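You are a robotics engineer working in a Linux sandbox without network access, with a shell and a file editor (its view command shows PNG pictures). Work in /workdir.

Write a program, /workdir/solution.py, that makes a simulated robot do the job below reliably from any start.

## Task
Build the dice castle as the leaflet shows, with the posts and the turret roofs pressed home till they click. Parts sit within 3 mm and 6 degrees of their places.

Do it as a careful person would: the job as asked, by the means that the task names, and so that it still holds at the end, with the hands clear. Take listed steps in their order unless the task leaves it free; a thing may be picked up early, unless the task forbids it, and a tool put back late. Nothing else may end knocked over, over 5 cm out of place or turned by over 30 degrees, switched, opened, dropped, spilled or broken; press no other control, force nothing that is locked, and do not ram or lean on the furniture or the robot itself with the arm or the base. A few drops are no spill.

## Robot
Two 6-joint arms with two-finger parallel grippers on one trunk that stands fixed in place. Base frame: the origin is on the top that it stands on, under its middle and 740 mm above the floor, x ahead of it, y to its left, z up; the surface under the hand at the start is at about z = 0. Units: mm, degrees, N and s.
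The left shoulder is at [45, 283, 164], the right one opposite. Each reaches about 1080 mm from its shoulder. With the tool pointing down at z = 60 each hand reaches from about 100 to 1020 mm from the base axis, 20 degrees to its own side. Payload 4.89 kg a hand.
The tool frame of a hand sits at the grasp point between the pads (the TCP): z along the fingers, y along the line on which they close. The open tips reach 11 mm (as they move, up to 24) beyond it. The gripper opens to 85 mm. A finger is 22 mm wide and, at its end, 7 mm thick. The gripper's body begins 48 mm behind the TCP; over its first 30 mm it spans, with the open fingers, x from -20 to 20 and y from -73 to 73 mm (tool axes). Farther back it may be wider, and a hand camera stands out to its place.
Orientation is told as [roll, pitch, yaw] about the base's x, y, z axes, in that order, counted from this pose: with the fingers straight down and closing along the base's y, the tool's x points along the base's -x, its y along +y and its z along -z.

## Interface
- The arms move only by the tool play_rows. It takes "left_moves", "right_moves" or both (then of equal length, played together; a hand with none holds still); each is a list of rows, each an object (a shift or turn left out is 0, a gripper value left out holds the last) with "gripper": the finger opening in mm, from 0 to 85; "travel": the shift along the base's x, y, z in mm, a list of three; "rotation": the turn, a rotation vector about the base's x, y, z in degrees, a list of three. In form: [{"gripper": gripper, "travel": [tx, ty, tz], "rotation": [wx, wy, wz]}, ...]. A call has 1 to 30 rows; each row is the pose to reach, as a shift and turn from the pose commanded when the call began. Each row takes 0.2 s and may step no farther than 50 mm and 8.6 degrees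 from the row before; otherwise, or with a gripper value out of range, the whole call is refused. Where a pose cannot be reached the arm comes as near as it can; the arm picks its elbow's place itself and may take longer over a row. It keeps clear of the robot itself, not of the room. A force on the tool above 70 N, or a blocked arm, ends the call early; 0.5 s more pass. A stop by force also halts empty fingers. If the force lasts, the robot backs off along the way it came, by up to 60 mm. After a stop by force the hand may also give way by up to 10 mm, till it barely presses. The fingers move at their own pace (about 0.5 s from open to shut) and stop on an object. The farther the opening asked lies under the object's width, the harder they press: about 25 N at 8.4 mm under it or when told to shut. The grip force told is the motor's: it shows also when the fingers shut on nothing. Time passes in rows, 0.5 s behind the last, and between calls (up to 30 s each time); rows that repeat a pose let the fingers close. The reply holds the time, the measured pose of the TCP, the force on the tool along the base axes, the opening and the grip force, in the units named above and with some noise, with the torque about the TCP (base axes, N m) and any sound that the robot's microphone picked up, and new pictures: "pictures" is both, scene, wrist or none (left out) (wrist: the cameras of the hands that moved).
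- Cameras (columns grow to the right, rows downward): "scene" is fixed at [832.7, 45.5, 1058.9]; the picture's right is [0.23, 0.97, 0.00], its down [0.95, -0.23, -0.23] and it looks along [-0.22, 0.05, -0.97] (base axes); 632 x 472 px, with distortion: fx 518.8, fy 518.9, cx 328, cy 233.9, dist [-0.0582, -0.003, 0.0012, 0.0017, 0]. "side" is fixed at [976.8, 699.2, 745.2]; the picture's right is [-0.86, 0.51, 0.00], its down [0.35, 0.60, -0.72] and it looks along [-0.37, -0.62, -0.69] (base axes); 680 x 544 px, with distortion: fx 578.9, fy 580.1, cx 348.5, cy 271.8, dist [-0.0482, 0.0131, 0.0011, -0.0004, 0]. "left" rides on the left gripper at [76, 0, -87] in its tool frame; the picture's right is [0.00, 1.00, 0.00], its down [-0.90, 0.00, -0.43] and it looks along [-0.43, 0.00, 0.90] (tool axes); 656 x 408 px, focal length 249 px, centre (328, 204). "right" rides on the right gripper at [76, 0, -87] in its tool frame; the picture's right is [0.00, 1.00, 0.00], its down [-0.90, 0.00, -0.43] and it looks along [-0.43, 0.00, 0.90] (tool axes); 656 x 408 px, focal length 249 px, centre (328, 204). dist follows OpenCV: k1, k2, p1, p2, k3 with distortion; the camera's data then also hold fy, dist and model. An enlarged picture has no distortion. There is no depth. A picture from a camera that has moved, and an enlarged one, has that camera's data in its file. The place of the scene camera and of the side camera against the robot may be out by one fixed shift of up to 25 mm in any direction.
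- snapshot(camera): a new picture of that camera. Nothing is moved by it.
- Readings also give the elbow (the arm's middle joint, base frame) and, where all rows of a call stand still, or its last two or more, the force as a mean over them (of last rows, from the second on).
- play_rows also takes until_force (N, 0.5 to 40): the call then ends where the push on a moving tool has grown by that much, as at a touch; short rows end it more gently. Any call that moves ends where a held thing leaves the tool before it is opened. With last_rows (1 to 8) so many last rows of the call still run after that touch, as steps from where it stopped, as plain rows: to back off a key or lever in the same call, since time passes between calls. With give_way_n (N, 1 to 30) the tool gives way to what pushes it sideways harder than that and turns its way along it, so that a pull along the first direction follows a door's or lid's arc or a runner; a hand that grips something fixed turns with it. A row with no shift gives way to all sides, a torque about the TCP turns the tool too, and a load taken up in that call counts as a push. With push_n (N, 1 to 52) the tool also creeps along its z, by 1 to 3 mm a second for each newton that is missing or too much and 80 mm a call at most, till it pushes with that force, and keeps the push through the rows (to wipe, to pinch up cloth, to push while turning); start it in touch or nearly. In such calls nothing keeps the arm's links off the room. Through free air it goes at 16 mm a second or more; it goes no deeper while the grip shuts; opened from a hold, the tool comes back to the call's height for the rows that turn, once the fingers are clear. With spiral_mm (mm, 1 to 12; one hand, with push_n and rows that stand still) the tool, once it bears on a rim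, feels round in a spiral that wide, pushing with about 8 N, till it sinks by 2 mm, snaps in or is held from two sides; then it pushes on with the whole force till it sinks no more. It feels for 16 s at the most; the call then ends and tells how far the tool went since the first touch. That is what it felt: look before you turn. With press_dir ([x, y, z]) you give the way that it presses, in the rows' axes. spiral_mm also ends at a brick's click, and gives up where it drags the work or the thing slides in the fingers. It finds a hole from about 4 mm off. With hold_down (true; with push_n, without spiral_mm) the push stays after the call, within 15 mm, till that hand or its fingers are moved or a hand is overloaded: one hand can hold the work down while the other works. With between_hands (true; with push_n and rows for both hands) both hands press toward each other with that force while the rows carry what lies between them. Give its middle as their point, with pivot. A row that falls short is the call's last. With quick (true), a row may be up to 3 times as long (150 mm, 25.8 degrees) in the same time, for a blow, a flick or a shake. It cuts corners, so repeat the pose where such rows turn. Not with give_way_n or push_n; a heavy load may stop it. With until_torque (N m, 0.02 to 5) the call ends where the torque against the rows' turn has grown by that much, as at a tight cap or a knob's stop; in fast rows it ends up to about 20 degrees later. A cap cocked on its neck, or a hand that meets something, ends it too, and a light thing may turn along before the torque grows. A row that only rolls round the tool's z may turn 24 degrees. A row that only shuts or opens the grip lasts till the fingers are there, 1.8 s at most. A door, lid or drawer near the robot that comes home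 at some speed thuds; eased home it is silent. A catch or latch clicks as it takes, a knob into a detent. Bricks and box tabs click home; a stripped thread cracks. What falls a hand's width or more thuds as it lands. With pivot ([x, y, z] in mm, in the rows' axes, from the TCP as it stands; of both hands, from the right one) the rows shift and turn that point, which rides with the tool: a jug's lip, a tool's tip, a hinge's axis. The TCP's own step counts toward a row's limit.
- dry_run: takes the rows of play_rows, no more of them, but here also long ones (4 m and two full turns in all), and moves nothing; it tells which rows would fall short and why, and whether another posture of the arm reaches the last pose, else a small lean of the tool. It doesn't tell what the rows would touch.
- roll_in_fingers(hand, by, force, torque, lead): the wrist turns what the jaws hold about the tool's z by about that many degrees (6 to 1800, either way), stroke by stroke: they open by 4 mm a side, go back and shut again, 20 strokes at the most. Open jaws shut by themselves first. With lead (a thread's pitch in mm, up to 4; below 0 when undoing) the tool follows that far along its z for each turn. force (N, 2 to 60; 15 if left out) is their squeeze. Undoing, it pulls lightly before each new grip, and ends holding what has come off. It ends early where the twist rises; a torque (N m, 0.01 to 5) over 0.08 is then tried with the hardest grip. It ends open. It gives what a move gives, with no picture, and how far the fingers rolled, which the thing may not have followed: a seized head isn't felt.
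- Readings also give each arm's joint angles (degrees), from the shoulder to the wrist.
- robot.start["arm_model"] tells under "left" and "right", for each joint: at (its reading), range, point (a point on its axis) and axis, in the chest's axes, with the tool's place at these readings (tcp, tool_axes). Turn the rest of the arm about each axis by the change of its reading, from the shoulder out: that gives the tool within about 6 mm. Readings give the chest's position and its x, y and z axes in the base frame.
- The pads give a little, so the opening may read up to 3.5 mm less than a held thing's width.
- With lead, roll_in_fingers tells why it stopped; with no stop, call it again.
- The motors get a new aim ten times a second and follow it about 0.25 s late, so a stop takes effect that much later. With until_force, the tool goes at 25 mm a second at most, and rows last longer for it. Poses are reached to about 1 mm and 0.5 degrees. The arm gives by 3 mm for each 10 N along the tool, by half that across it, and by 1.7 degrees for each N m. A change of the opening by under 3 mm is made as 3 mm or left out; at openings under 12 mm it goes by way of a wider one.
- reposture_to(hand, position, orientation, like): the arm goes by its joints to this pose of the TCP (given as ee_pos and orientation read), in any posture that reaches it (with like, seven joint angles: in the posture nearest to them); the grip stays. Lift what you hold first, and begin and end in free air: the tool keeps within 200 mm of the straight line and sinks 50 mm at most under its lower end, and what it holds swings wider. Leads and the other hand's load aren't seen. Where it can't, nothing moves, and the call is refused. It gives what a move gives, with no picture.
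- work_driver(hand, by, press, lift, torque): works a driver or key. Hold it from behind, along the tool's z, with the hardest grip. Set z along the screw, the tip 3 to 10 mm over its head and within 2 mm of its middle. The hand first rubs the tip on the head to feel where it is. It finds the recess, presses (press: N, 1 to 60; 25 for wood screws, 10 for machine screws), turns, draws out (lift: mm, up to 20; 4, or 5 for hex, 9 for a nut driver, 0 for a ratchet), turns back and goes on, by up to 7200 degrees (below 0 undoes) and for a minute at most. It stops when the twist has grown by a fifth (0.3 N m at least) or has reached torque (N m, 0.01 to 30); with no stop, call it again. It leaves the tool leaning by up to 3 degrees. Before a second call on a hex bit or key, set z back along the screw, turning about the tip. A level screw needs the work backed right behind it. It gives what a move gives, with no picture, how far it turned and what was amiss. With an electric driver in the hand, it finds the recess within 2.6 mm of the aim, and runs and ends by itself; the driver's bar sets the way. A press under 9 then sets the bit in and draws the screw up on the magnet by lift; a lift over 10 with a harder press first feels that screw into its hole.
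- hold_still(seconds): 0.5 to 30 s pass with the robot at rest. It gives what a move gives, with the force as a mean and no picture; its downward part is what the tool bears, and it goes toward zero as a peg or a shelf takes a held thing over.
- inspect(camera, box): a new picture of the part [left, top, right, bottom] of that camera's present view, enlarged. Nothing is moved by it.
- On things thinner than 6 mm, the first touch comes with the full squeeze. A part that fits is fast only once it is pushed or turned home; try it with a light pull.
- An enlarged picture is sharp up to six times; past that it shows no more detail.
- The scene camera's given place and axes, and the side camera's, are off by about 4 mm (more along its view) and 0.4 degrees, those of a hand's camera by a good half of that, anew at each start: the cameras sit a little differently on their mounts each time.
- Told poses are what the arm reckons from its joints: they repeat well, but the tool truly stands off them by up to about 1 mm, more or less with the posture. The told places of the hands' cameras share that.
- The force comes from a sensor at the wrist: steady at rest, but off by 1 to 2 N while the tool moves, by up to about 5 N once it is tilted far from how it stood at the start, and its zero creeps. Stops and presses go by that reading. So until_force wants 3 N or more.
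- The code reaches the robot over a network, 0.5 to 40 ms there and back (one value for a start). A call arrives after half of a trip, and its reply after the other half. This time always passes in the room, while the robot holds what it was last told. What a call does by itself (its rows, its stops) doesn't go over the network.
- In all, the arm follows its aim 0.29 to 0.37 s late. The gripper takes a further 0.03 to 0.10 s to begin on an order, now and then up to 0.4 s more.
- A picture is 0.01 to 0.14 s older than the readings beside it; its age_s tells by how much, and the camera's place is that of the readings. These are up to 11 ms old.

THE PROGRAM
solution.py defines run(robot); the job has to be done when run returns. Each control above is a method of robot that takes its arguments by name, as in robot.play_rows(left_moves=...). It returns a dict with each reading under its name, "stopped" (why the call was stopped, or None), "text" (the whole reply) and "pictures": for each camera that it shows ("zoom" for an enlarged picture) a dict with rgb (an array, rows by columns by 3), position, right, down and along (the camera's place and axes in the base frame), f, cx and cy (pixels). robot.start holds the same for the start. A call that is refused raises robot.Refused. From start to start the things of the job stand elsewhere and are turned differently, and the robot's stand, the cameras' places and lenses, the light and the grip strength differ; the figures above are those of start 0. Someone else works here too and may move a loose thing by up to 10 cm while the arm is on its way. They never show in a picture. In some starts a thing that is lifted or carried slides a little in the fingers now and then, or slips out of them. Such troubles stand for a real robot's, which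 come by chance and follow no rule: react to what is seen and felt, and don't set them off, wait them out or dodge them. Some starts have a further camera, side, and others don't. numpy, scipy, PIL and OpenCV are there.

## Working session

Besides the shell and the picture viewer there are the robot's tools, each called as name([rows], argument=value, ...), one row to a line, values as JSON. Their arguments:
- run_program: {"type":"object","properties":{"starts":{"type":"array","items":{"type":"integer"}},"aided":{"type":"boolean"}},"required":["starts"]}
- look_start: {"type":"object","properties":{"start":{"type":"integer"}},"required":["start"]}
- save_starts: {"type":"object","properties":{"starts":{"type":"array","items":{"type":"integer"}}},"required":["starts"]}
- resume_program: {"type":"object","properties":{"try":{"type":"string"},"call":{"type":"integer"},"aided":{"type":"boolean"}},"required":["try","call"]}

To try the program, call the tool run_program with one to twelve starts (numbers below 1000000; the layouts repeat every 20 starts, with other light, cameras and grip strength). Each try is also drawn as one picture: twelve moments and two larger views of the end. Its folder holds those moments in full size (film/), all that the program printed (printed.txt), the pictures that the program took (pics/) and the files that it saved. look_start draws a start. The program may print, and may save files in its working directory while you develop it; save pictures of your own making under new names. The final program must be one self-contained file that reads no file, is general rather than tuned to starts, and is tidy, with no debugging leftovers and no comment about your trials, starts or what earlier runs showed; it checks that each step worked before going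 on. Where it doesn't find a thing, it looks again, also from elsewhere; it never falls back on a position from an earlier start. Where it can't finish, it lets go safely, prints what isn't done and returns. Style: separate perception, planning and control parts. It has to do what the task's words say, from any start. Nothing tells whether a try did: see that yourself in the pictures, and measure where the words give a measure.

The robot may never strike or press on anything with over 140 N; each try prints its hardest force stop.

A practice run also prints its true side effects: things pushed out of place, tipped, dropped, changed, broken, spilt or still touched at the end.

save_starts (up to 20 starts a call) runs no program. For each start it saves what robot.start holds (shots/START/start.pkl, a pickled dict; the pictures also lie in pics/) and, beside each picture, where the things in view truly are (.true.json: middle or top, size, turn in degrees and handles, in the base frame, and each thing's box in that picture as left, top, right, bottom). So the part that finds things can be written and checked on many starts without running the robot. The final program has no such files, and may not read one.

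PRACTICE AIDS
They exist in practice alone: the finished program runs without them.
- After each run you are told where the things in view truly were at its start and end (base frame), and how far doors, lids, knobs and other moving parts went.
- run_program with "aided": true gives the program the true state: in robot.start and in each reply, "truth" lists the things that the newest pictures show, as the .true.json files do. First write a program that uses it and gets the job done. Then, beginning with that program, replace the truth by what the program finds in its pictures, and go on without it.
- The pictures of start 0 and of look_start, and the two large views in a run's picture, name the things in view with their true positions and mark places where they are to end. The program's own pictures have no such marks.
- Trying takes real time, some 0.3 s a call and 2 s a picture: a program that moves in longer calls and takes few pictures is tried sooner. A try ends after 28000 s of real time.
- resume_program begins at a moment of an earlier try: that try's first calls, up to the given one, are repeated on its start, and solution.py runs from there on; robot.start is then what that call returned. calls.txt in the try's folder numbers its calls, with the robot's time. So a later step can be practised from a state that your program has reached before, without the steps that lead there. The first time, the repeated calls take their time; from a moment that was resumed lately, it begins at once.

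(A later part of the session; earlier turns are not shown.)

```bash
cd /workdir; cat src/l_fit.py src/m_build.py
```

```text
# ======================================================================================
# The job: fitting a part to the castle
# ======================================================================================

STANDOFF = 3        # how far over its first contact a part is held for aiming


class Fitter:
    """Lines a part up with its seat by sight, lowers it by feel, and checks that it sits."""

    def __init__(self, crew):
        self.crew = crew
        self.silent = 0     # how many clicks are missing in spite of all pressing

    def tool_for(self, arm, step, height):
        return shift(z=height) @ self.crew.scene.seat(step) @ inverse(arm.load.pose)

    def can_fit(self, arm, step):
        """Whether the hand, as it holds the part, can bring it onto the seat."""
        room, empty = self.crew.scene.room(), arm.body.holding(arm.body.opening)
        bodies = [empty.at(self.tool_for(arm, step, height)) for height in (0, step.travel + LIFT)]
        return all(body and room.gap(body, 2) > -1 and room.brush(body) < 45 for body in bodies)

    def bring_watcher(self, arm, step, anew):
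        """Brings the other hand's camera to see the part at its entry; anew, from elsewhere than it stands.

        It looks along the line on which the fingers close, and so across the sight of the arm's own camera.
        """
        scene, watcher = self.crew.scene, self.crew.other(arm)
        tool = self.tool_for(arm, step, step.travel + STANDOFF)
        skin = apply(tool @ arm.load.pose, step.kind.shape.skin)
        points = skin[skin[:, 2] < skin[:, 2].min() + 40]
        points, target = points[::len(points) // 60 + 1], points.mean(axis=0)
        screens, present = scene.things() + [(arm.body.solids[0][0], tool)], (watcher.pose @ watcher.mount)[:3, 3]

        def merit(way):
            is_stale = anew and angle_between(way, present - target) < 25
            seen = np.mean(~covered(points, target + 220 * way, screens))
            return seen * abs(way @ tool[:3, 1]) * (0.5 if is_stale else 1)

        ways = sorted(itertools.starmap(bearing, itertools.product(range(0, 360, 20), (32, 18, 46))), key=merit)
        beside = [arm.body.at(self.tool_for(arm, step, height)) for height in (step.travel, step.travel + LIFT, 0)]
        beside += [arm.body.holding(arm.body.opening + 18).at(self.tool_for(arm, step, 0) @ shift(z=-HOVER))]
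        found = self.crew.aim(watcher, points, ways[:-36:-1], (210, 260), list(filter(None, beside)), hidden=0.7)
        return [watcher] if found else []

    def castle_views(self, arms, step, part):
        """Views of a part at its seat or over it, each set right against the parts that guide it."""
        scene = self.crew.scene
        entry = apply(shift(z=step.travel) @ scene.seat(step), step.kind.shape.vertices)
        entry = np.array([*entry.mean(axis=0)[:2], entry[:, 2].min()])
        around = entry + np.array(list(itertools.product((-42, 42), (-42, 42), (-22, 0))))
        views = [self.crew.look(arm, np.vstack([apply(part.pose, part.shape.vertices), around])) for arm in arms]
        others = scene.loose + scene.holders + [part]
        fit = Fit(scene.castle, spread((3, 3, 1), (0.2, 0.2, 1)), views, others, most=150, pivot=entry)
        if fit.support < 0.35:
            raise Lost(scene.castle[0])
        if np.hypot(*(apply(fit.motion, entry) - entry)[:2]) > 2.5:
            scene.move_castle(fit.pose)
            raise Setback("the castle has shifted")
        guides = [thing for thing in scene.castle if thing.kind is step.guide]
        others += [thing for thing in scene.castle if thing not in guides]
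        for view in views:
            view.camera = inverse(fit.motion) @ view.camera
            own = Fit(guides, spread(1, 0.25), [view], others, (0.6, 0.2, 0), pivot=entry)
            view.camera = inverse(own.motion) @ view.camera
        return views

    def sight_load(self, arm, watchers, step):
        """Sees how the part in hand stands to the castle; returns by how much that differs from what was thought."""
        part, others = arm.carried, self.crew.scene.things()
        views = self.castle_views([arm] + watchers, step, part)
        for scale in (1, 3):
            uncertainty = scale * spread((2.5, 1.5, 2.5), (1.2, 3, 1.2), arm.pose)
            fit = Fit([part], uncertainty, views, others, pivot=arm.pose[:3, 3])
            if fit.support > 0.45:
                arm.load.pose = inverse(arm.pose) @ fit.pose
                return np.linalg.norm(part.shape.vertices @ (fit.pose - part.pose)[:3, :3].T
                                      + (fit.pose - part.pose)[:3, 3], axis=1).max()
        arm.load.unseen += 1
        raise Setback(f"the {step.kind.name} isn't seen in the fingers")

    def line_up(self, arm, watchers, step):
        """Brings the part to just over its entry, till the cameras show it there."""
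        for _ in range(4):
            arm.line(self.tool_for(arm, step, step.travel + STANDOFF))
            if self.sight_load(arm, watchers, step) < 1.5:
                break

    def lower(self, arm, step, nudge):
        """Lowers the part by feel; tells whether it went in, as far as it goes without pressing."""
        top, bottom = (shift(*nudge) @ self.tool_for(arm, step, height) for height in (step.travel + STANDOFF, -5))
        arm.feel(top, bottom, 6, first=13, last=20)
        height = arm.carried.pose[2, 3] - self.crew.scene.seat(step)[2, 3]
        return height < (step.travel - 2.5 if step.clicks else 2)

    def insert(self, arm, step, is_retry):
        """Puts the part in hand on its seat and lets go; returns the arms whose cameras see it there."""
        crew = self.crew
        for count, nudge in enumerate(NUDGES):
            if count % 2 == 0:
                crew.travel(arm, self.tool_for(arm, step, step.travel + LIFT), onward=[self.tool_for(arm, step, 0)])
                watchers = self.bring_watcher(arm, step, is_retry or count > 0)
                self.sight_load(arm, watchers, step)
            if not self.can_fit(arm, step):
                raise Setback(f"the {step.kind.name} has slid too far in the fingers")
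            self.line_up(arm, watchers, step)
            if self.lower(arm, step, nudge):
                break
            arm.line(self.tool_for(arm, step, step.travel + 2 * STANDOFF))
        else:
            raise Setback(f"the {step.kind.name} doesn't go in")
        if step.kind is POST and angle_between(arm.pose[:3, 2], -Z) < 20:       # a leaning hand would push sideways
            arm.press_load(step.travel)
        arm.let_go()
        return [arm] + watchers

    def sight_part(self, step, arms):
        """The Fit of a part on its seat, from these arms' cameras as they stand, or else from new sides."""
        scene = self.crew.scene
        part = Thing(step.kind, scene.seat(step))
        seen = lambda views: Fit([part], spread((1.5, 1.5, 3), 2), views, scene.things())
        fit = seen(self.castle_views(arms, step, part)) if arms else None
        if fit is None or not sits(step, part.pose, fit):
            scene.unknown = [part]
            views = []
            try:
                for azimuth in (20, 140, 260):
                    for view in self.crew.look_round(apply(part.pose, part.shape.vertices), [azimuth], 200, 55):
                        views += self.castle_views([self.crew.arms[view.side]], step, part)
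            finally:
                scene.unknown = []
            fit = seen(views)
        return fit

    def press_corner(self, corner, newtons):
        """Presses down what stands at a corner of the tower with the tips of the shut fingers."""
        crew, base = self.crew, self.crew.scene.castle[0].pose
        points = np.vstack([apply(inverse(base) @ thing.pose, thing.shape.vertices) for thing in crew.scene.castle])
        height = points[np.hypot(*(points[:, :2] - corner).T) < 3][:, 2].max()
        top, room, options = apply(base, (*corner, height + fingertip(0))), crew.scene.room(), []
        for arm, heading in itertools.product(crew.arms.values(), range(0, 360, 30)):
            body = arm.body.holding(0).at(shift(*top + 10 * Z) @ turn(Z, heading) @ HAND_DOWN)
            if body and room.gap(body, 5) > 3:
                options.append((posture_cost(room, body) + stride(arm.body.angles, body.angles) / 700, arm, body.tool))
        if not options:
            raise NoWay("the top of the tower can't be reached")
        _, arm, above = min(options, key=lambda option: option[0])
        crew.travel(arm, shift(z=LIFT) @ above, 0, [above])
        for _ in range(4):
            arm.line(above)
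            if not arm.feel(above, shift(z=-16) @ above, 3, first=8, last=8)["stopped"] or arm.press_tips(newtons):
                break
        arm.line(above)

    def secure(self):
        """Presses the tower's corners in turn, the latest first, till every post and roof has clicked and stayed so."""
        scene, link = self.crew.scene, self.crew.link
        seats = [tuple(step.seat[:2, 3]) for step in STEPS[:len(scene.castle) - 1] if step.clicks]
        for newtons, corner in itertools.product((24, 24, 33, 33), dict.fromkeys(reversed(seats))):
            if link.clicks < scene.clicks_due - self.silent:
                self.press_corner(corner, newtons)
        self.silent = max(scene.clicks_due - link.clicks, 0)


def sits(step, seat, fit):
    """Whether a fit shows the part on its seat; one that clicks home may yet have to be pressed."""
    kind = step.kind
    miss = apply(fit.pose, kind.shape.centre) - apply(seat, kind.shape.centre)
    miss[2] -= np.clip(miss[2], 0, step.clicks * (step.travel - 4))
    turned = gap_between(nearest_twin(kind, fit.pose, seat), seat)[1]
    leans = angle_between(fit.pose[:3, 2], Z)
    return fit.support > 0.4 and np.linalg.norm(miss) < 2.4 and (leans if kind.is_round else turned) < 5.5


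# ======================================================================================
# The job: step by step, with a new look and a new try after each setback
# ======================================================================================

class Builder:
    ATTEMPTS = 20

    def __init__(self, robot):
        self.crew = Crew(Link(robot))
        self.surveyor, self.fitter = Surveyor(self.crew), Fitter(self.crew)
        self.fetcher = Fetcher(self.crew, self.surveyor)
        self.at_seat = False    # whether the present part may be on its seat already
        self.eyes = []          # the arms whose cameras then see it

    @property
    def scene(self):
        return self.crew.scene

    @property
    def steps_left(self):
        return STEPS[len(self.scene.castle) - 1:] if self.scene and self.scene.castle else STEPS

    def persist(self, task, *arguments):
        """Runs a task, which is told the number of the attempt, till it goes through."""
        for attempt in range(self.ATTEMPTS):
            try:
                return task(attempt, *arguments)
            except (Setback, ValueError, cv2.error) as setback:     # the latter where pictures give too little to fit
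                print(f"Setback: {setback}")
                self.eyes = []
                if isinstance(setback, Lost):
                    self.scene.lose(setback.thing)
        raise Setback("too many setbacks")

    def mount(self, attempt, step):
        self.surveyor.check_mat()
        arm = self.crew.carrier()
        if arm and (attempt % 5 == 0 or arm.load.unseen > 1 or not self.fitter.can_fit(arm, step)):
            self.fetcher.put_aside(arm)
        self.find_lost(step)
        self.surveyor.check_leaflet()
        if not self.at_seat:
            arm = self.crew.carrier() or self.fetcher.fetch(step, attempt)
            self.eyes, self.at_seat = self.fitter.insert(arm, step, attempt > 0), True
        self.confirm(step)

    def find_lost(self, step=None):
        """Finds what is missing; a step's part that dropped right over its seat may well have slid home."""
        while self.scene.lost:
            thing = self.scene.lost[-1]
            over = (thing.pose - self.scene.seat(step))[:3, 3] if step and thing.kind is step.kind else -Z
            if np.hypot(*over[:2]) < 4 and over[2] > 0.01:
                self.at_seat = True
            else:
                self.surveyor.find_again(thing)
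            self.scene.lost.remove(thing)

    def confirm(self, step):
        """Makes sure that the part sits, and then counts it to the castle."""
        scene = self.scene
        part = Thing(step.kind, scene.seat(step))
        fit = self.fitter.sight_part(step, self.eyes)
        self.at_seat = False
        if sits(step, part.pose, fit):
            scene.castle.append(part)
        elif fit.support > 0.55:
            scene.loose.append(Thing(step.kind, fit.pose))
            scene.loose[-1].examined = True
            raise Setback(f"the {step.kind.name} doesn't sit right")
        else:
            raise Lost(part)

    def secure(self, attempt):
        self.surveyor.check_mat()
        self.find_lost()
        self.fitter.secure()

    def fit(self, step):
        """Does one step. A post that won't click has gone in end for end, and is taken out again and turned."""
        scene, silent = self.scene, self.fitter.silent
        for turns_left in (2, 1, 0):
            self.persist(self.mount, step)
            self.persist(self.secure)
            if step.kind is not POST or self.fitter.silent <= silent or not turns_left:
                return
            print("Setback: the post doesn't click")
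            self.fitter.silent = silent
            scene.loose.append(Thing(POST, scene.castle.pop().pose @ FLIPS[POST]))
            scene.loose[-1].examined = True

    def clear_hands(self, attempt):
        if arm := self.crew.carrier():
            self.fetcher.put_aside(arm)
        self.crew.park_both()

    def build(self):
        self.persist(lambda attempt: self.surveyor.first_survey())
        for step in self.steps_left:
            self.fit(step)
        self.fitter.silent = 0
        self.persist(self.secure)
        self.persist(self.clear_hands)

    def give_up(self):
        print("Not done:", ", ".join(step.kind.name for step in self.steps_left) or "the last check")
        if self.scene:
            try:
                self.persist(self.clear_hands)
            except Setback:
                print("The hands could not be cleared.")


def run(robot):
    builder = Builder(robot)
    try:
        builder.build()
    except Setback:
        builder.give_up()
    else:
        missing = builder.scene.clicks_due - builder.crew.link.clicks
        print(f"Not done: {missing} of the posts and roofs did not click." if missing > 0 else "The castle is built.")
```

```bash
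cd /workdir; cat src/h_control.py src/i_job.py
```

```text
# ======================================================================================
# Control: one arm with its gripper and camera
# ======================================================================================

class Setback(Exception):
    """Something did not go as planned; the job looks again and retries."""


class NoWay(Setback):
    """An arm can't get to where it is wanted."""


class Lost(Setback):
    """A thing isn't where it was last seen."""

    def __init__(self, thing):
        super().__init__(f"the {thing.kind.name} isn't where it was")
        self.thing = thing


def camera_pose(picture):
    axes = np.column_stack([picture["right"], picture["down"], picture["along"]])
    return frame(picture["position"], Rotation.from_matrix(axes).as_matrix())


def fixed_view(picture, screens):
    """The view of a camera that stands in the room, freed of its distortion."""
    lens = np.array([[picture["f"], 0, picture["cx"] - 0.5], [0, picture["f"], picture["cy"] - 0.5], [0, 0, 1]])
    rgb = cv2.undistort(picture["rgb"], lens, np.array(picture.get("dist", np.zeros(5)), float))
    return View({**picture, "rgb": rgb}, camera_pose(picture), mat_colour([picture]), screens)


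def eased(rows):
    """Shares of the way, row by row, that start and end gently; rows is the count needed at full speed."""
    count = int(np.ceil(rows)) + 2
    speeds = np.minimum(np.minimum(np.arange(count) + 1, count - np.arange(count)) / 2.5, 1)
    return np.cumsum(speeds) / speeds.sum()


class Link:
    """The calls to the robot, and its latest readings."""

    def __init__(self, robot):
        self.robot, self.readings = robot, robot.start
        self.clicks = 0         # how many parts have been heard to snap home and not to pop out again

    def call(self, name, **arguments):
        try:
            reply = getattr(self.robot, name)(**arguments)
        except self.robot.Refused as refusal:
            raise Setback(f"the robot refused a call: {refusal}") from refusal
        if "left_ee_pos" in reply:
            self.readings = reply
        for line in reply.get("text", "").splitlines():
            if line.startswith("heard:"):
                self.clicks += line.count("snap") + line.count("click") - line.count("pop")
        return reply


class Arm:
    """Rows are reckoned from the measured pose, so each move also takes up the error that the last one left."""

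    ROW_MM, ROW_DEGREES = 44, 7.6
    PRESS_NEWTONS = 30
    STIFFNESS = 2.0     # newtons for each millimetre that the hand gives upward
    SPLAY = 0.125       # how far the hand gives outward for each millimetre that it gives upward

    def __init__(self, link, side):
        self.link, self.side, start = link, side, link.readings
        self.kinematics = Kinematics(start["arm_model"][side], np.array(start["chest position"]))
        picture = start["pictures"][side]
        self.mount = inverse(self.pose) @ camera_pose(picture)
        self.lens = View(picture, np.eye(4), None)
        self.mat_colour = mat_colour([picture])
        self.load = None        # the Thing in the fingers, posed in the tool's frame
        self.tare = np.zeros(3)     # the force that was read in free air before the latest touch

    def reading(self, name):
        return self.link.readings[f"{self.side}_{name}"]

    @property
    def pose(self):
        axes = Rotation.from_euler("xyz", self.reading("orientation"), degrees=True).as_matrix()
        return frame(self.reading("ee_pos"), axes) @ HAND_DOWN

    @property
    def body(self):
        angles = self.kinematics.joints(self.pose)
        angles = np.delete(self.reading("joint angles"), 2) if angles is None else angles
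        return Body(self.kinematics, angles, float(np.clip(self.reading("width"), 0, 85)), self.load)

    def play(self, poses, opening=None, **options):
        origin = self.pose
        rows = [{"travel": (pose[:3, 3] - origin[:3, 3]).tolist(), "rotation": turn_between(origin, pose).tolist()}
                for pose in poses]
        if opening is not None:
            rows[0]["gripper"] = float(opening)
        reply = self.link.call("play_rows", **{f"{self.side}_moves": rows}, **options)
        self.check_load()
        if reply["stopped"] and not options:
            raise Setback(f"the {self.side} arm was stopped: {reply['stopped']}")
        if not reply["stopped"] and np.any(np.greater(gap_between(self.pose, poses[-1]), (9, 4))):
            raise NoWay(f"the {self.side} arm fell short")
        return reply

    @property
    def carried(self):
        """The thing in the fingers, posed in the base frame."""
        return Thing(self.load.kind, self.pose @ self.load.pose)

    def check_load(self):
        if self.load and self.reading("width") < 1:
            dropped, self.load = self.carried, None
            raise Lost(dropped)

    def _rows(self, path):
        """Eased rows along a path, which gives a pose for each share of the way."""
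        shares = np.linspace(0, 1, 25)
        poses = [path(share) for share in shares]
        steps = [max(mm / self.ROW_MM, degrees / self.ROW_DEGREES) + 1e-6
                 for mm, degrees in map(gap_between, poses, poses[1:])]
        progress = np.concatenate([[0], np.cumsum(steps)])
        legs = int(progress[-1] // 18) + 1
        return [[path(np.interp((leg + share) / legs * progress[-1], progress, shares))
                 for share in eased(progress[-1] / legs)] for leg in range(legs)]

    def follow(self, corners, opening=None):
        """Moves through the corners of a route."""
        rows = []
        for start, end in zip(corners, corners[1:]):
            if np.abs(end - start).max() > 0.05:
                angles = self.kinematics.leg(start, end)
                for leg in self._rows(lambda share: self.kinematics.chain(angles(share))[0]):
                    if rows and (len(rows) + len(leg) > 29 or max(gap_between(self.pose, p)[1] for p in leg) > 170):
                        self.play(rows, opening)
                        rows = []
                    rows += leg
        self.play(rows or [self.pose], opening)

    def line(self, goal, opening=None):
        start = self.pose
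        for leg in self._rows(lambda share: blend(start, goal, share)):
            self.play(leg, opening)

    def feel(self, start, goal, newtons, first=0, last=10):
        """Follows a line till something pushes back, creeping along its first and last millimetres."""
        length, self.tare = gap_between(start, goal)[0], np.array(self.reading("wrist_force"))
        first, last = min(first, length / 2), min(last, length / 2)
        marks = np.unique(np.concatenate([
            np.linspace(0, first, int(first / 1.3) + 1), np.linspace(first, length - last, int(length / 40) + 2),
            np.linspace(length - last, length, int(last / 1.3) + 1)]))
        return self.play([blend(start, goal, mark / length) for mark in marks], until_force=newtons)

    @property
    def force(self):
        return self.reading("wrist_force") - self.tare

    def giving(self, depth):
        """The order that loads the arm by so much of its give, downward, and leaves the tool where it is."""
        return -depth * (Z + self.SPLAY * unit((self.pose[:3, 3] - self.body.centres[0]) * (1, 1, 0)))

    def nudge(self, travel, shares=(1, 1, 1)):
        """Shifts the commanded pose; against something firm that changes the force rather than the place."""
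        rows = [{"travel": (share * travel).tolist()} for share in shares]
        self.link.call("play_rows", **{f"{self.side}_moves": rows})

    def press_load(self, depth):
        """From a touch, presses the part in hand down till it clicks, or in full, and eases off again.

        A push from the side would lever it out of its catch, so each step also steers away from any.
        """
        start, ordered, clicks, calm = self.pose[:3, 3], np.zeros(3), self.link.clicks, 0
        for _ in range(14):
            sideways, missing = np.hypot(*self.force[:2]), self.PRESS_NEWTONS - self.force[2]
            is_home = self.link.clicks > clicks or start[2] - self.pose[2, 3] > depth
            calm += sideways < 0.8 and missing < 3
            if calm == 2 or (is_home and sideways < 1.2):
                break
            step = np.clip(0.2 * self.force, -0.6, 0.6) * (1, 1, 0)
            step += self.giving(np.clip(0.45 * missing, 0, 3.5 * (not is_home)))
            self.nudge(step)
            ordered += step
        self.nudge(0.85 * (self.pose[:3, 3] - start - ordered))

    def press_tips(self, newtons):
        """From a touch, presses down that hard and comes back the same way; tells whether no catch popped then."""
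        top, ordered, depth, ramp = self.pose[2, 3], np.zeros(3), 0, (0.25, 0.5, 0.75, 1, 1)
        order = lambda depth: self.giving(depth) + (self.pose[2, 3] - top) * Z
        for _ in range(4):
            if self.force[2] < newtons - 2.5 and self.pose[2, 3] > top - 6:
                depth += min((newtons - self.force[2]) / self.STIFFNESS, 8)
                step = order(depth) - ordered
                self.nudge(step, ramp)
                ordered += step
        clicks = self.link.clicks
        self.nudge(order(-4) - ordered, ramp)
        return self.link.clicks >= clicks

    def grip(self, opening):
        self.play([self.pose] * 2, opening)
        return self.reading("width")

    def shut_on(self, width):
        """Tells whether the fingers get hold of something that wide.

        On a wide thing they first shut only part way, since tips that miss it would reach on into the mat.
        """
        return all(-4 < self.grip(opening) - width < 2.5 for opening in ((width - 9, 0) if width > 30 else (0,)))

    def let_go(self):
        """Opens the fingers and draws back along them."""
        self.load = None
        self.grip(min(self.reading("width") + 14, 85))
        self.back_off()

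    def back_off(self):
        self.line(self.pose @ shift(z=-HOVER))

    def look(self, points, screens):
        """An enlarged picture that holds these points, as far as they are in the camera's view."""
        tool, lens = self.pose, self.lens
        pixels = np.clip(lens.project(apply(inverse(tool @ self.mount), points)), 0, lens.size)
        low, high = pixels.min(axis=0), pixels.max(axis=0)
        size = lens.size * np.clip(np.max((high - low + 12) / lens.size), 1 / 6, 1)
        corner = np.clip((low + high - size) / 2, 0, lens.size - size)
        box = [int(value) for value in (*corner, *np.minimum(np.ceil(corner + size), lens.size))]
        picture = self.link.call("inspect", camera=self.side, box=box)["pictures"]["zoom"]
        view = View(picture, tool @ self.mount, self.mat_colour, self.body.screens(own_camera=True)[:1] + screens)
        view.side, view.tool = self.side, tool
        return view


# ======================================================================================
# The job: moving both arms about, and keeping track of the things
# ======================================================================================

class Scene:
    """What is known to be on the table."""

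    def __init__(self, mat, leaflet):
        self.mat, self.leaflet = mat, leaflet
        self.castle, self.loose, self.holders = [], [], []      # the castle's first thing is its base
        self.lost = []                                          # things to look for, as they were last seen
        self.unknown = []                                       # space that may hold things not yet found
        self.origins = []                                       # where the part in hand can go back to, as poses
        self.is_leaflet_brushed = False                         # whether an arm may have pushed it since it was seen

    @property
    def clicks_due(self):
        return sum(step.clicks for step in STEPS[:len(self.castle) - 1])

    @property
    def screens(self):
        return [(LEAFLET_WEDGE, self.leaflet.pose)] if self.leaflet else []

    def things(self, *without):
        return [thing for thing in self.castle + self.loose + self.holders if thing not in without]

    def room(self, other=None, without=()):
        unknown = [thing for thing in self.unknown if thing not in without]
        return Room(self.mat, self.leaflet, self.things(*without) + unknown, self.castle[2:], other)

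    def seat(self, step):
        return self.castle[0].pose @ step.seat

    def is_by_castle(self, thing):
        base = self.castle[0]
        return base.shape.clearance(apply(inverse(base.pose) @ thing.pose, thing.shape.skin), 10) < 10

    def move_castle(self, pose):
        motion = levelled(pose, MAT_THICKNESS + BASE_HEIGHT) @ inverse(self.castle[0].pose)
        for thing in self.castle:
            thing.pose = motion @ thing.pose

    def on_mat(self, things):
        return [thing for thing in things if self.mat.margin(thing.centre) > 0]

    def move_mat(self, motion):
        for thing in self.on_mat({*self.things(), *self.lost}):
            thing.pose, thing.examined = motion @ thing.pose, False
        self.origins = []
        self.mat = self.mat._replace(pose=motion @ self.mat.pose)

    def add(self, sighting):
        thing = sighting.thing
        (self.holders if thing.kind is STAND else self.loose).append(thing)
        if sighting.stands:
            if thing.kind.is_slender:
                thing.pose = levelled(thing.pose, MAT_THICKNESS - thing.kind.holder.low[2])
            thing.holder = Thing(STAND, thing.pose, thing.kind.holder)
            self.holders = [other for other in self.holders if not overlap(other, thing.holder)] + [thing.holder]

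    def lose(self, thing):
        self.loose = [other for other in self.loose if other is not thing]
        self.lost = [other for other in self.lost if other is not thing] + [thing]

    def bounds(self):
        """The corners of the space in which the kit may lie."""
        corners = [self.mat.spot(x, y) for x in (-1, 1) for y in (-1, 1)]
        return np.min(corners, axis=0) - (140, 60, MAT_THICKNESS), np.max(corners, axis=0) + (50, 60, 135)

    def unknown_space(self, low, high):
        return Thing(STAND, np.eye(4), Shape([box(*zip(low, high))], skin_step=12))


class Crew:
    """Both arms; the one that is idle makes way for the one that works."""

    def __init__(self, link):
        self.link, self.scene = link, None
        self.arms = {side: Arm(link, side) for side in ("left", "right")}

    def other(self, arm):
        return self.arms["right" if arm.side == "left" else "left"]

    def carrier(self):
        """The arm that holds something, or None."""
        for arm in self.arms.values():
            arm.check_load()
        return next((arm for arm in self.arms.values() if arm.load), None)

    def nearest_first(self, point):
        return sorted(self.arms.values(), key=lambda arm: np.linalg.norm(point - arm.body.centres[0]))

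    def travel(self, arm, goal, opening=None, onward=(), alone=False):
        """Takes an arm to a pose; onward are the poses that it will go on to. Alone, the other arm stays put."""
        body = arm.body.holding(max(opening or 0, arm.body.opening), arm.load)
        room = self.scene.room(self.other(arm).body if alone else None)
        corners = room.route(body, goal)
        if corners is None:
            raise NoWay(f"no free way for the {arm.side} arm")
        swept = [body.bent(angles) for angles in arm.kinematics.between(corners, 50)]
        swept += filter(None, map(body.at, onward))
        if not alone and not keeps_off(self.other(arm).body, swept, 30) and not self.park(self.other(arm), swept):
            self.park_both()
            return self.travel(arm, goal, opening, alone=True)
        self.scene.is_leaflet_brushed |= max(map(room.brush, swept)) > 4
        return arm.follow(corners, opening)

    def park(self, arm, swept=()):
        """Takes an arm up and to its own side, clear of the given postures of the other; tells if there was a way."""
        room = self.scene.room(self.other(arm).body)
        places = (body for body in parking_places(arm.body, room) if keeps_off(body, swept, 30))
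        for body in itertools.islice(places, 4):
            if corners := room.route(arm.body, body.tool):
                arm.follow(corners)
                return True
        return False

    def park_both(self):
        """Parks the arms in whichever order they leave each other room."""
        waiting = [arm for arm in self.arms.values() if not self.park(arm)]
        if not all(map(self.park, waiting)):
            raise NoWay("the arms can't make way")

    def aim(self, arm, points, directions, distances, beside=(), without=(), hidden=0.4):
        """Brings an arm's camera to see the points, from the first direction that allows it; tells if one did.

        With beside (postures of the other arm), that arm stays where it is.
        """
        room, target = self.scene.room(), (points.min(axis=0) + points.max(axis=0)) / 2
        screens = self.scene.things(*without) + [screen for body in beside[:1] for screen in body.screens()]
        screens += self.scene.screens
        ways_tried = 0
        for body in viewpoints(arm.body, arm.mount, target, directions, distances):
            if room.brush(body) > 0 or room.gap(body, 20) < 20 or not keeps_off(body, beside, 20):
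                continue
            if np.mean(covered(points, (body.tool @ arm.mount)[:3, 3], screens)) > hidden:
                continue
            try:
                self.travel(arm, body.tool, alone=bool(beside))
                return True
            except NoWay:
                ways_tried += 1
                if ways_tried == 4:
                    break
        return False

    def look(self, arm, points):
        return arm.look(points, self.other(arm).body.screens() + self.scene.screens)

    def look_round(self, points, azimuths, distance, elevation=60, without=(), arms=None):
        """Views of some points from several sides."""
        views = []
        for azimuth in azimuths:
            directions = [bearing(azimuth + aside, elevation + up) for up in (0, 12) for aside in (0, 25, -25)]
            for arm in arms or self.nearest_first(points.mean(axis=0)):
                if self.aim(arm, points, directions, (distance, 1.2 * distance), without=without):
                    views.append(self.look(arm, points))
                    break
        return views

    def fixed_view(self, picture):
        return fixed_view(picture, [screen for arm in self.arms.values() for screen in arm.body.screens()])
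```

```bash
cd /workdir; cat src/j_survey.py src/k_fetch.py
```

```text
# ======================================================================================
# The job: looking for the things
# ======================================================================================

def patch(centre, half, height):
    """Points that span a block of space standing on the mat."""
    across = (-half, 0, half)
    return np.array(list(itertools.product(across, across, (0, height)))) + (*centre[:2], MAT_THICKNESS)


class Surveyor:
    """Takes the cameras about and fills in the scene from what they show."""

    def __init__(self, crew):
        self.crew = crew
        self.searches = 0       # each search looks from other sides than the one before
        self.overhead = None    # where the room's camera truly is

    def first_survey(self):
        """Finds the mat, the leaflet, the base and the parts, and calibrates the hand cameras on the base."""
        crew = self.crew
        overview = self._overview()
        scene = crew.scene
        scene.unknown = [scene.unknown_space(*scene.bounds())]
        views = []
        for azimuths in ((180, 90, 0, 270), (45, 135, 225, 315)):
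            views += self._sweep(azimuths)
            scene.mat = find_mat(views) or scene.mat
            if found := Search(views, scene.mat, *scene.bounds()).find({BASE: 1}):
                break
        else:
            raise Setback("the base isn't seen")
        base = found[0].thing
        for side, azimuths in (("left", (45, 315)), ("right", (135, 225))):
            views += crew.look_round(apply(base.pose, base.shape.vertices), azimuths, 300, 65, arms=[crew.arms[side]])
        self._calibrate(views, base)
        scene.castle = [base]
        self._collect_kit(views)
        self._place_leaflet(overview)
        scene.unknown = []

    def _overview(self):
        """Finds the mat and the leaflet in the room's camera, with the arms farther aside if need be."""
        crew = self.crew
        pictures = crew.link.readings["pictures"]
        for attempt in range(3):
            views = {name: crew.fixed_view(pictures[name]) for name in ("scene", "side") if name in pictures}
            mat, leaflet = find_mat(views.values()), find_leaflet(views["scene"])
            if mat and (leaflet is not None or attempt == 2):
                crew.scene = Scene(mat, None if leaflet is None else Thing(LEAFLET, leaflet))
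                return views["scene"]
            for arm in crew.arms.values():
                arm.line(shift(0, 60 * np.sign(arm.pose[1, 3]), 40) @ arm.pose)
            pictures = crew.link.call("snapshot", camera="scene")["pictures"]
        raise Setback("the mat isn't seen")

    def _sweep(self, azimuths):
        """Views of both halves of the mat."""
        mat, crew = self.crew.scene.mat, self.crew
        views = []
        for side, sign in (("left", 1), ("right", -1)):
            points = patch(mat.spot(-0.2, 0.52 * sign), 0.55 * mat.half[1], 100)
            views += crew.look_round(points, [sign * azimuth for azimuth in azimuths], 380, arms=[crew.arms[side]])
        return views

    def _calibrate(self, views, base):
        base.pose, mounts = calibrate(views, base, {side: arm.mount for side, arm in self.crew.arms.items()})
        base.pose = levelled(base.pose, MAT_THICKNESS + BASE_HEIGHT)
        for side, arm in self.crew.arms.items():
            arm.mount = mounts[side]
        for view in views:
            view.camera = view.tool @ mounts[view.side]

    def _place_leaflet(self, overview):
        """The room's camera stands off its told place; the kit tells by how much, and so where the leaflet is."""
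        scene = self.crew.scene
        kit = Fit(scene.things(), spread(13, 0.4), [overview], most=120, pivot=overview.camera[:3, 3])
        correction = inverse(kit.motion) if kit.support > 0.4 else np.eye(4)
        self.overhead = overview.camera = correction @ overview.camera
        if scene.leaflet:
            scene.leaflet.pose = levelled(correction @ scene.leaflet.pose, 0)
            self._fit_leaflet(overview, 8)

    def _fit_leaflet(self, overview, doubt):
        """Refines the leaflet's pose, which is off by about so many millimetres; tells whether it was seen."""
        leaflet = self.crew.scene.leaflet
        fit = Fit([leaflet], spread((doubt, doubt, 1), (0.2, 0.2, doubt / 5)), [overview])
        if fit.support > 0.6:
            leaflet.pose = fit.pose
        return fit.support > 0.6

    def _new_overview(self):
        overview = self.crew.fixed_view(self.crew.link.call("snapshot", camera="scene")["pictures"]["scene"])
        overview.camera = self.overhead
        return overview

    def check_leaflet(self):
        if self.crew.scene.is_leaflet_brushed:
            self.crew.scene.is_leaflet_brushed = not self._fit_leaflet(self._new_overview(), 15)

    def check_mat(self):
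        """Where something is missing, the whole mat may have been moved with all that is on it."""
        scene = self.crew.scene
        motion = mat_motion(self._new_overview(), scene.mat, scene.on_mat(scene.things())) if scene.lost else None
        if motion is not None:
            print("The mat has been moved.")
            scene.move_mat(motion)

    def _collect_kit(self, views):
        """The tall things come first, since they hide the others in part."""
        scene = self.crew.scene
        counts = collections.Counter(step.kind for step in STEPS)
        tall = {kind: count for kind, count in counts.items() if kind.is_slender}
        for wanted in (tall | {STAND: 2}, counts - collections.Counter(tall)):
            for sighting in Search(views, scene.mat, *scene.bounds(), scene.things()).find(wanted, laid_out_rests):
                scene.add(sighting)

    def _collect(self, kind, search):
        sighting = search.find_one(kind)
        if sighting:
            self.crew.scene.add(sighting)
        return sighting and sighting.thing

    def _views_round(self, points, distance):
        scene = self.crew.scene
        self.searches += 1
        block = scene.unknown_space(points.min(axis=0), points.max(axis=0))
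        for arm in self.crew.arms.values():
            if block.shape.clearance(arm.body.skin, 1) < 1:
                self.crew.park(arm)
        scene.unknown = [block]
        try:
            return self.crew.look_round(points, np.array([30, 150, 270]) + 47 * (self.searches % 5), distance, 50)
        finally:
            scene.unknown = []

    def search_near(self, kind, centre, half, height):
        """Looks for a thing round a place from several sides; adds it to the scene and returns it, or None."""
        scene, points = self.crew.scene, patch(centre, half, height)
        views = self._views_round(points, max(210, 2.5 * half))
        low, high = points.min(axis=0) - (10, 10, MAT_THICKNESS), points.max(axis=0) + (10, 10, 100)
        search = Search(views, scene.mat, low, high, scene.things(), float(np.clip(half / 25, 1.5, 3)))
        return self._collect(kind, search)

    def search_everywhere(self, kind):
        scene = self.crew.scene
        self.searches += 1
        views = self._sweep(np.array([180, 90, 0, 270]) + 23 * (self.searches % 4))
        return self._collect(kind, Search(views, scene.mat, *scene.bounds(), scene.things()))

    def examine(self, thing):
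        """Takes closer looks at a loose thing till one has it in its middle; returns it as it is then found."""
        scene, known_way = self.crew.scene, thing.pose[:3, 2] * thing.placed
        for _ in range(3):
            scene.lose(thing)
            top = apply(thing.pose, thing.shape.vertices)[:, 2].max()
            expected, thing = thing, self.search_near(thing.kind, thing.centre, thing.shape.radius + 12, max(top, 45))
            if thing is None:
                raise Lost(expected)
            scene.lost.remove(expected)
            if np.linalg.norm(thing.centre - expected.centre) < 12:
                break
        if thing.kind is POST and thing.pose[:3, 2] @ known_way < -0.5:
            thing.pose = thing.pose @ FLIPS[POST]
        thing.examined = True
        return thing

    def find_again(self, thing):
        """Looks for a thing that was moved or has dropped, first round where it was."""
        if thing.kind is BASE:
            return self._find_castle()
        reach = min(thing.shape.radius, 50) + 105
        height = max(np.ptp(thing.shape.vertices, axis=0).max(), 60)
        return self.search_near(thing.kind, thing.centre, reach, height) or self.search_everywhere(thing.kind)

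    def _find_castle(self):
        scene = self.crew.scene
        points = patch(scene.castle[0].centre, 200, 10 + max(thing.centre[2] for thing in scene.castle))
        views = self._views_round(points, 380)
        low, high = points.min(axis=0) - Z * MAT_THICKNESS, points.max(axis=0)
        for sighting in Search(views, scene.mat, low, high, scene.loose + scene.holders).find({BASE: 1}):
            scene.move_castle(sighting.thing.pose)
        fit = Fit(scene.castle, spread((4, 4, 1), (0.2, 0.2, 2)), views, scene.loose + scene.holders, most=150)
        if fit.support < 0.4:
            raise Lost(scene.castle[0])
        scene.move_castle(fit.pose)


# ======================================================================================
# The job: fetching a part
# ======================================================================================

NUDGES = [(0, 0), (0, 0), (0.8, 0), (-0.8, 0), (0, 0.8), (0, -0.8)]     # of the aim, try by try


class Fetcher:
    """Gets a part into a hand that holds it as its seat requires."""

    def __init__(self, crew, surveyor):
        self.crew, self.surveyor, self.dice = crew, surveyor, np.random.default_rng(0)
        self.whim = 0           # how much chance adds to the costs, so that a plan that has failed isn't repeated

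    def _meetings(self, thing, step):
        scene, kind = self.crew.scene, thing.kind
        room = scene.room(without=[thing])
        bodies = {side: arm.body.holding(85) for side, arm in self.crew.arms.items()}
        swivels = (0, 15, -15) if not thing.holder else (0, 25, -25, 45, -45) if kind is BANNER else (0,)
        source = Meetings(room, bodies, kind, thing.pose, LIFT, swivels)
        source.costs += self.whim * self.dice.random((len(source.costs), 1))
        return source, Meetings(room, bodies, kind, scene.seat(step), step.travel + LIFT, comes_from=thing.pose)

    def plan(self, thing, step):
        """The best way to get a thing to a step's seat: in one hand, by a stopover, or from hand to hand."""
        source, target = self._meetings(thing, step)
        best = plan_carry(source, target)
        if cost_of(best) > 6:
            best = min(best, plan_handover(source, target), key=cost_of)
        if cost_of(best) > (3 if thing.kind.rights else 8) and not thing.holder:
            best = min(best, plan_regrip(source, target, cost_of(best)), key=cost_of)
        return best

    def plan_push(self, thing):
        bodies = {side: arm.body for side, arm in self.crew.arms.items()}
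        return None if thing.holder else plan_push(self.crew.scene.room(without=[thing]), bodies, thing)

    def choose(self, step):
        """A loose part for a step, and the plan for it, if any. One that has dropped by the castle comes first."""
        scene = self.crew.scene
        parts = [thing for thing in scene.loose if thing.kind is step.kind]
        parts = parts or list(filter(None, [self.surveyor.search_everywhere(step.kind)]))
        if not parts:
            raise Setback(f"no {step.kind.name} is seen")
        if len(parts) > 1:
            parts.sort(key=lambda thing: (not scene.is_by_castle(thing),
                                          cost_of(plan_carry(*self._meetings(thing, step), limit=3))))
        options = []
        for thing in parts:
            thing = thing if thing.holder or thing.examined else self.surveyor.examine(thing)
            options.append((thing, self.plan(thing, step) or self.plan_push(thing)))
            if cost_of(options[-1][1]) < 15:
                break
        return min(options, key=lambda option: cost_of(option[1]))

    def fetch(self, step, setbacks):
        """Returns the arm that holds the part."""
        for stopovers_made in range(5):
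            self.whim = 0.6 * max(setbacks + stopovers_made - 1, 0)
            thing, plan = self.choose(step)
            if not isinstance(plan, Plan):
                self.push(*((thing, plan) if plan else self.choose_neighbour(thing)))
                continue
            arm = self.take(plan.take, thing)
            if plan.give:
                arm = self.hand_over(arm, plan)
            if plan.stopover is None:
                arm.load.pose = arm.load.pose @ inverse(plan.leave.pose) @ self.crew.scene.seat(step)
                return arm
            self.set_down(arm, plan.leave.pose, plan.stopover)
        raise Setback(f"the {step.kind.name} doesn't come to lie as wanted")

    def choose_neighbour(self, wanted):
        """A loose thing that lies next to a hemmed-in part, and the push that takes it away."""
        distance = lambda thing: np.linalg.norm(thing.centre - wanted.centre)
        for thing in sorted(self.crew.scene.loose, key=distance):
            if 0 < distance(thing) < 110 and not thing.holder:
                thing = thing if thing.examined else self.surveyor.examine(thing)
                if plan := self.plan_push(thing):
                    return thing, plan
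        raise Lost(wanted)

    def push(self, thing, plan):
        """Feels for what the thing lies on, and then slides the shut fingers along just over that."""
        arm, way, above = self.crew.arms[plan.side], unit(plan.slide), shift(z=HOVER) @ plan.start
        self.crew.travel(arm, above, 0, [plan.start, shift(*plan.slide) @ plan.start])
        thing.examined = False
        arm.feel(above, shift(z=-5) @ plan.start, 4, last=13)
        if arm.pose[2, 3] < plan.start[2, 3] + 1:
            start = shift(z=arm.pose[2, 3] - plan.start[2, 3] + 0.8) @ plan.start
            arm.line(start)
            arm.feel(start, shift(*plan.slide + RUN_UP * way) @ start, 8, last=0)
            thing.pose = shift(*(arm.pose - start)[:3, 3] - RUN_UP * way) @ thing.pose
            arm.line(shift(*-3 * way) @ arm.pose)
        arm.back_off()

    def grasp(self, arm, reach, thing, uncertainty):
        """Looks at a thing from just before it, then moves in and shuts the fingers on it.

        One that sways is gripped right over its holder, since it would else jam in there.
        """
        crew, hold = self.crew, reach.hold
        mark = thing.holder if thing.holder and thing.kind.sways else thing
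        tool, pose = reach.pose @ hold.tool, mark.pose
        for _ in range(3):
            view = crew.look(arm, apply(pose, mark.shape.vertices * 1.15))
            fit = Fit([(mark.shape, pose)], uncertainty, [view], crew.scene.things(mark))
            if fit.support < 0.4:
                raise Lost(thing)
            moved, pose, tool = gap_between(tool, fit.motion @ tool)[0], fit.pose, fit.motion @ tool
            if moved < 5:
                break
            arm.line(tool @ shift(z=-HOVER))
        if hold.skims and angle_between(tool[:3, 2], -Z) < 4:       # both tips have to come down to the mat
            tool = levelled(tool @ HAND_DOWN, tool[2, 3]) @ HAND_DOWN
        arm.line(tool @ shift(z=12 - HOVER))
        arm.feel(tool @ shift(z=12 - HOVER), tool @ shift(z=10 * hold.skims), 5, last=6 + 10 * hold.skims)
        if hold.skims:      # the tips reach farther as they shut; half of that is left to keep them down
            arm.line(arm.pose @ shift(z=(fingertip(hold.opening) - fingertip(hold.width)) / 2))
        sunk = (inverse(tool) @ arm.pose)[2, 3]
        if sunk < -3 or not arm.shut_on(hold.width):
            arm.grip(hold.opening)
            arm.line(tool @ shift(z=-HOVER))
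            raise Lost(thing)
        arm.load = Thing(thing.kind, inverse(hold.tool @ shift(z=sunk)))

    def take(self, reach, thing):
        arm, tool = self.crew.arms[reach.side], reach.pose @ reach.hold.tool
        self.crew.travel(arm, tool @ shift(z=-HOVER), reach.hold.opening, [tool, shift(z=LIFT) @ tool])
        per_mm = np.degrees(1 / thing.shape.radius)
        upright = thing.holder and thing.kind.is_slender
        degrees = (0.2, 0.2, 1) if upright else np.array([0.7, 0.7, 1.5]) * per_mm
        self.grasp(arm, reach, thing, spread((2, 2, 0.5) if upright else (2.5, 2.5, 0.8), degrees))
        self.crew.scene.loose.remove(thing)
        twins = [] if self.crew.scene.is_by_castle(thing) else thing.kind.symmetries
        self.crew.scene.origins = [arm.carried.pose @ twin for twin in twins]
        arm.line(shift(z=LIFT) @ arm.pose)
        return arm

    def hand_over(self, giver, plan):
        taker, tool = self.crew.other(giver), plan.receive.pose @ plan.receive.hold.tool
        self.crew.travel(giver, plan.give.pose @ plan.give.hold.tool)
        self.crew.travel(taker, tool @ shift(z=-HOVER), plan.receive.hold.opening, alone=True)
        giver.check_load()
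        try:
            self.grasp(taker, plan.receive, Thing(giver.load.kind, plan.receive.pose), spread(2, 3))
        except Lost as lost:
            giver.check_load()
            raise Setback(f"the {lost.thing.kind.name} can't be taken over") from lost
        giver.let_go()
        return taker

    def set_down(self, arm, release, rest, slack=np.inf):
        """Lowers the part in hand by feel to within slack of a pose, and lets it go; it should then come to rest."""
        kind, tool = arm.load.kind, release @ inverse(arm.load.pose)
        self.crew.travel(arm, shift(z=LIFT) @ tool, onward=[tool])
        for nudge in NUDGES[1:]:
            arm.feel(shift(*nudge, LIFT) @ tool, shift(*nudge, -8) @ tool, 4, first=16, last=16)
            if arm.pose[2, 3] < tool[2, 3] + slack:
                self.crew.scene.loose.append(Thing(kind, rest))
                self.crew.scene.loose[-1].placed = True
                return arm.let_go()
            arm.line(shift(z=LIFT) @ tool)
        self.crew.scene.origins = []
        raise Setback(f"the {kind.name} doesn't go back to where it was")

    def put_aside(self, arm):
        """Frees a hand of its part: back where it came from, else resting on a free spot, else just set on one."""
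        room, part = self.crew.scene.room(), arm.carried
        hold = Hold(round(arm.body.opening), min(round(arm.body.opening) + 14, 85), inverse(arm.load.pose), 0, False)
        meetings = Meetings(room, {arm.side: arm.body.holding(85)}, part.kind, part.pose, LIFT)
        places = [(origin, origin, 4) for origin in self.crew.scene.origins if not arm.load.unseen]
        for release, rest in itertools.islice(stopovers(part.kind, part.pose, room), 64):
            places += [(release @ twin, rest @ twin) for twin in part.kind.symmetries]
        places += [(pose, pose) for pose in dumping_places(part, arm.load.pose, room)]
        for (limit, height), place in itertools.product(((5, 0), (30, 0), (30, 15)), places):
            tool = shift(z=height) @ place[0] @ hold.tool
            if tool[2, 2] < 0.1 and meetings.effort(arm.side, hold, tool) < limit:
                return self.set_down(arm, *place)
        raise NoWay(f"there is no place to put the {part.kind.name} down")
```

```bash
cd /workdir; cat solution.py | head -30; sed -n '440,462p' runs/057_start94/calls.txt | cut -c1-260; ls runs/057_start94; ls runs | tail -5
```

```text
def run(robot):
    s=robot.start
    print([l[:90] for l in s['text'].split('\n') if l.startswith(('heard','stopp')) or 'ee_pos' in l or 'wrist_force' in l or 'orient' in l or 'width' in l])
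    r=robot.snapshot(camera='scene')
    print([(t['name'][:6],t['centre'],t.get('tilt')) for t in r.get('truth',[]) if t['name'][:6] in('battle','turret','corner')])
440 1014.3 s play_rows
441 1017.4 s play_rows
442 1021.2 s play_rows
443 1021.2 s inspect
444 1026.0 s play_rows
445 1031.9 s play_rows
446 1033.6 s play_rows
447 1033.6 s inspect
448 1038.4 s play_rows
449 1041.7 s play_rows
450 1046.4 s play_rows
451 1046.4 s inspect
452 1069.4 s play_rows
453 1073.5 s play_rows
454 1073.5 s inspect
455 1074.9 s play_rows
456 1078.0 s play_rows
457 1079.3 s play_rows
458 1080.7 s play_rows
459 1083.5 s play_rows
460 1089.8 s play_rows
461 1095.1 s play_rows
462 1096.4 s play_rows
calls.txt
film
film.png
pics
printed.txt
solution.py
057_start93
057_start94
057_start95
058_start94
059_start94
```

resume_program(try="057_start94", call=454, aided=true)

```text
start 94: the program ran to its end; ended at 1074 s after 1 calls; force stops 0; side effects: none; picture: runs/060_start94/film.png
truly, at the start (base frame, mm): dice ramp middle [716.0, -195.0, 26.0], turned -92.0 degrees; battlement ring middle [403.0, -199.0, 16.0], turned -72.0 degrees; gate wall middle [501.0, 175.0, 56.0], turned 90.0 degrees; plain wall middle [501.0, 275.0, 56.0], turned 90.0 degrees; window wall middle [530.0, 359.0, 62.0], turned -180.0 degrees; window wall middle [530.0, 419.0, 62.0], turned -180.0 degrees; orange baffle middle [612.0, 354.0, 27.0], turned 6.0 degrees; yellow baffle middle [631.0, 285.0, 58.0], turned 90.0 degrees; banner middle [730.0, 185.0, 44.0], turned 90.0 degrees; banner middle [730.0, 285.0, 44.0], turned 90.0 degrees; corner post middle [500.0, -95.0, 71.0], turned 90.0 degrees; corner post middle [500.0, -160.0, 71.0], turned 90.0 degrees; corner post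 middle [500.0, -225.0, 71.0], turned 90.0 degrees; corner post middle [500.0, -290.0, 71.0], turned 90.0 degrees; turret roof middle [498.0, 16.0, 14.0], turned 177.0 degrees; turret roof middle [535.0, -244.0, 14.0], turned -74.0 degrees
truly, at the end (base frame, mm): dice ramp middle [583.0, 35.0, 29.0], turned 90.0 degrees; battlement ring middle [584.0, 35.0, 145.0], turned 0.0 degrees; gate wall middle [619.0, 35.0, 70.0], turned 90.0 degrees; window wall middle [583.0, -1.0, 76.0], turned -179.0 degrees; window wall middle [583.0, 71.0, 76.0], turned -180.0 degrees; orange baffle middle [602.0, 35.0, 98.0], turned 90.0 degrees; yellow baffle middle [564.0, 34.0, 109.0], turned 90.0 degrees; banner middle [730.0, 185.0, 44.0], turned 90.0 degrees; banner middle [730.0, 285.0, 44.0], turned 90.0 degrees; corner post middle [547.0, -1.0, 75.0], turned 91.0 degrees; corner post middle [547.0, 71.0, 75.0], turned 90.0 degrees; corner post middle [619.0, 71.0, 75.0], turned 90.0 degrees; corner post middle [619.0, -1.0, 75.0], turned 91.0 degrees; turret roof middle [498.0, 16.0, 14.0], turned 177.0 degrees; turret roof middle [548.0, 71.0, 167.0], turned 128.0 degrees; turret roof middle [619.0, -1.0, 167.0], turned -36.0 degrees
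[]
[('battle', [584.0, 35.0, 145.0], 0), ('corner', [547.0, -1.0, 75.0], 0), ('corner', [547.0, 71.0, 75.0], 0), ('corner', [619.0, 71.0, 75.0], 0), ('corner', [619.0, -1.0, 75.0], 0), ('turret', [498.0, 16.0, 14.0], 115), ('turret', [548.0, 71.0, 167.0], 0), ('turret', [619.0, -1.0, 167.0], 0)]
```

resume_program(try="057_start94", call=463, aided=true)

```text
start 94: the program ran to its end; ended at 1098 s after 1 calls; force stops 0; side effects: none; picture: runs/061_start94/film.png
truly, at the start (base frame, mm): dice ramp middle [716.0, -195.0, 26.0], turned -92.0 degrees; battlement ring middle [403.0, -199.0, 16.0], turned -72.0 degrees; gate wall middle [501.0, 175.0, 56.0], turned 90.0 degrees; plain wall middle [501.0, 275.0, 56.0], turned 90.0 degrees; window wall middle [530.0, 359.0, 62.0], turned -180.0 degrees; window wall middle [530.0, 419.0, 62.0], turned -180.0 degrees; orange baffle middle [612.0, 354.0, 27.0], turned 6.0 degrees; yellow baffle middle [631.0, 285.0, 58.0], turned 90.0 degrees; banner middle [730.0, 185.0, 44.0], turned 90.0 degrees; banner middle [730.0, 285.0, 44.0], turned 90.0 degrees; corner post middle [500.0, -95.0, 71.0], turned 90.0 degrees; corner post middle [500.0, -160.0, 71.0], turned 90.0 degrees; corner post middle [500.0, -225.0, 71.0], turned 90.0 degrees; corner post middle [500.0, -290.0, 71.0], turned 90.0 degrees; turret roof middle [498.0, 16.0, 14.0], turned 177.0 degrees; turret roof middle [535.0, -244.0, 14.0], turned -74.0 degrees
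truly, at the end (base frame, mm): dice ramp middle [583.0, 35.0, 29.0], turned 90.0 degrees; battlement ring middle [584.0, 30.0, 150.0], turned 0.0 degrees; gate wall middle [619.0, 36.0, 70.0], turned 90.0 degrees; plain wall middle [547.0, 35.0, 70.0], turned 90.0 degrees; window wall middle [583.0, -3.0, 76.0], turned -180.0 degrees; window wall middle [583.0, 71.0, 76.0], turned -180.0 degrees; orange baffle middle [603.0, 36.0, 98.0], turned 90.0 degrees; yellow baffle middle [564.0, 35.0, 109.0], turned 90.0 degrees; banner middle [730.0, 185.0, 44.0], turned 90.0 degrees; banner middle [730.0, 285.0, 44.0], turned 90.0 degrees; corner post middle [547.0, -3.0, 76.0], turned 90.0 degrees; corner post middle [547.0, 71.0, 76.0], turned 89.0 degrees; corner post middle [619.0, 71.0, 75.0], turned 90.0 degrees; corner post middle [619.0, -3.0, 76.0], turned 89.0 degrees; turret roof middle [617.0, -121.0, 14.0], turned -159.0 degrees; turret roof middle [548.0, 64.0, 175.0], turned 128.0 degrees
['left_ee_pos: [610.1, -126.6, 87.8]', 'left_orientation: [-0.1, -10.9, 45.0]', 'left_wrist_force: [0.2, 0.5, 1.0]', 'left_width: 38.7', 'right_ee_pos: [615.9, -407.9, 276.4]', 'right_orientation: [0.0, -0.1, 0.0]', 'right_wrist_force: [-1.0, 1.3, -0.5]', 'right_width: 38.0']
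[('battle', [584.0, 30.0, 150.0], 6), ('corner', [547.0, -3.0, 76.0], 1), ('corner', [547.0, 71.0, 76.0], 0), ('corner', [619.0, 71.0, 75.0], 0), ('corner', [619.0, -3.0, 76.0], 2), ('turret', [617.0, -121.0, 14.0], 115), ('turret', [548.0, 64.0, 175.0], 6)]
```

```bash
cd /workdir; sed -n '460,486p' runs/057_start94/calls.txt | tr '\n' ';'; cat runs/057_start94/printed.txt | head
```

```text
460 1089.8 s play_rows;461 1095.1 s play_rows;462 1096.4 s play_rows;463 1097.9 s play_rows;464 1102.4 s play_rows;465 1107.7 s play_rows;466 1107.7 s inspect;467 1113.4 s play_rows;468 1113.4 s inspect;469 1118.1 s play_rows;470 1118.1 s inspect;471 1135.4 s play_rows;472 1139.3 s play_rows;473 1144.0 s play_rows;474 1147.9 s play_rows;475 1147.9 s inspect;476 1149.3 s play_rows;477 1152.5 s play_rows;478 1153.8 s play_rows;479 1155.1 s play_rows;480 1157.2 s play_rows;481 1160.0 s play_rows;482 1166.1 s play_rows;483 1172.4 s play_rows;484 1172.4 s inspect;485 1172.4 s inspect;486 1174.9 s play_rows;Setback: the base isn't where it was
Setback: the castle has shifted
Setback: the base isn't where it was
Setback: the base isn't where it was
Setback: the base isn't where it was
Setback: the roof isn't where it was
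Setback: the base isn't where it was
Setback: the base isn't where it was
Setback: the base isn't where it was
Setback: the base isn't where it was
```

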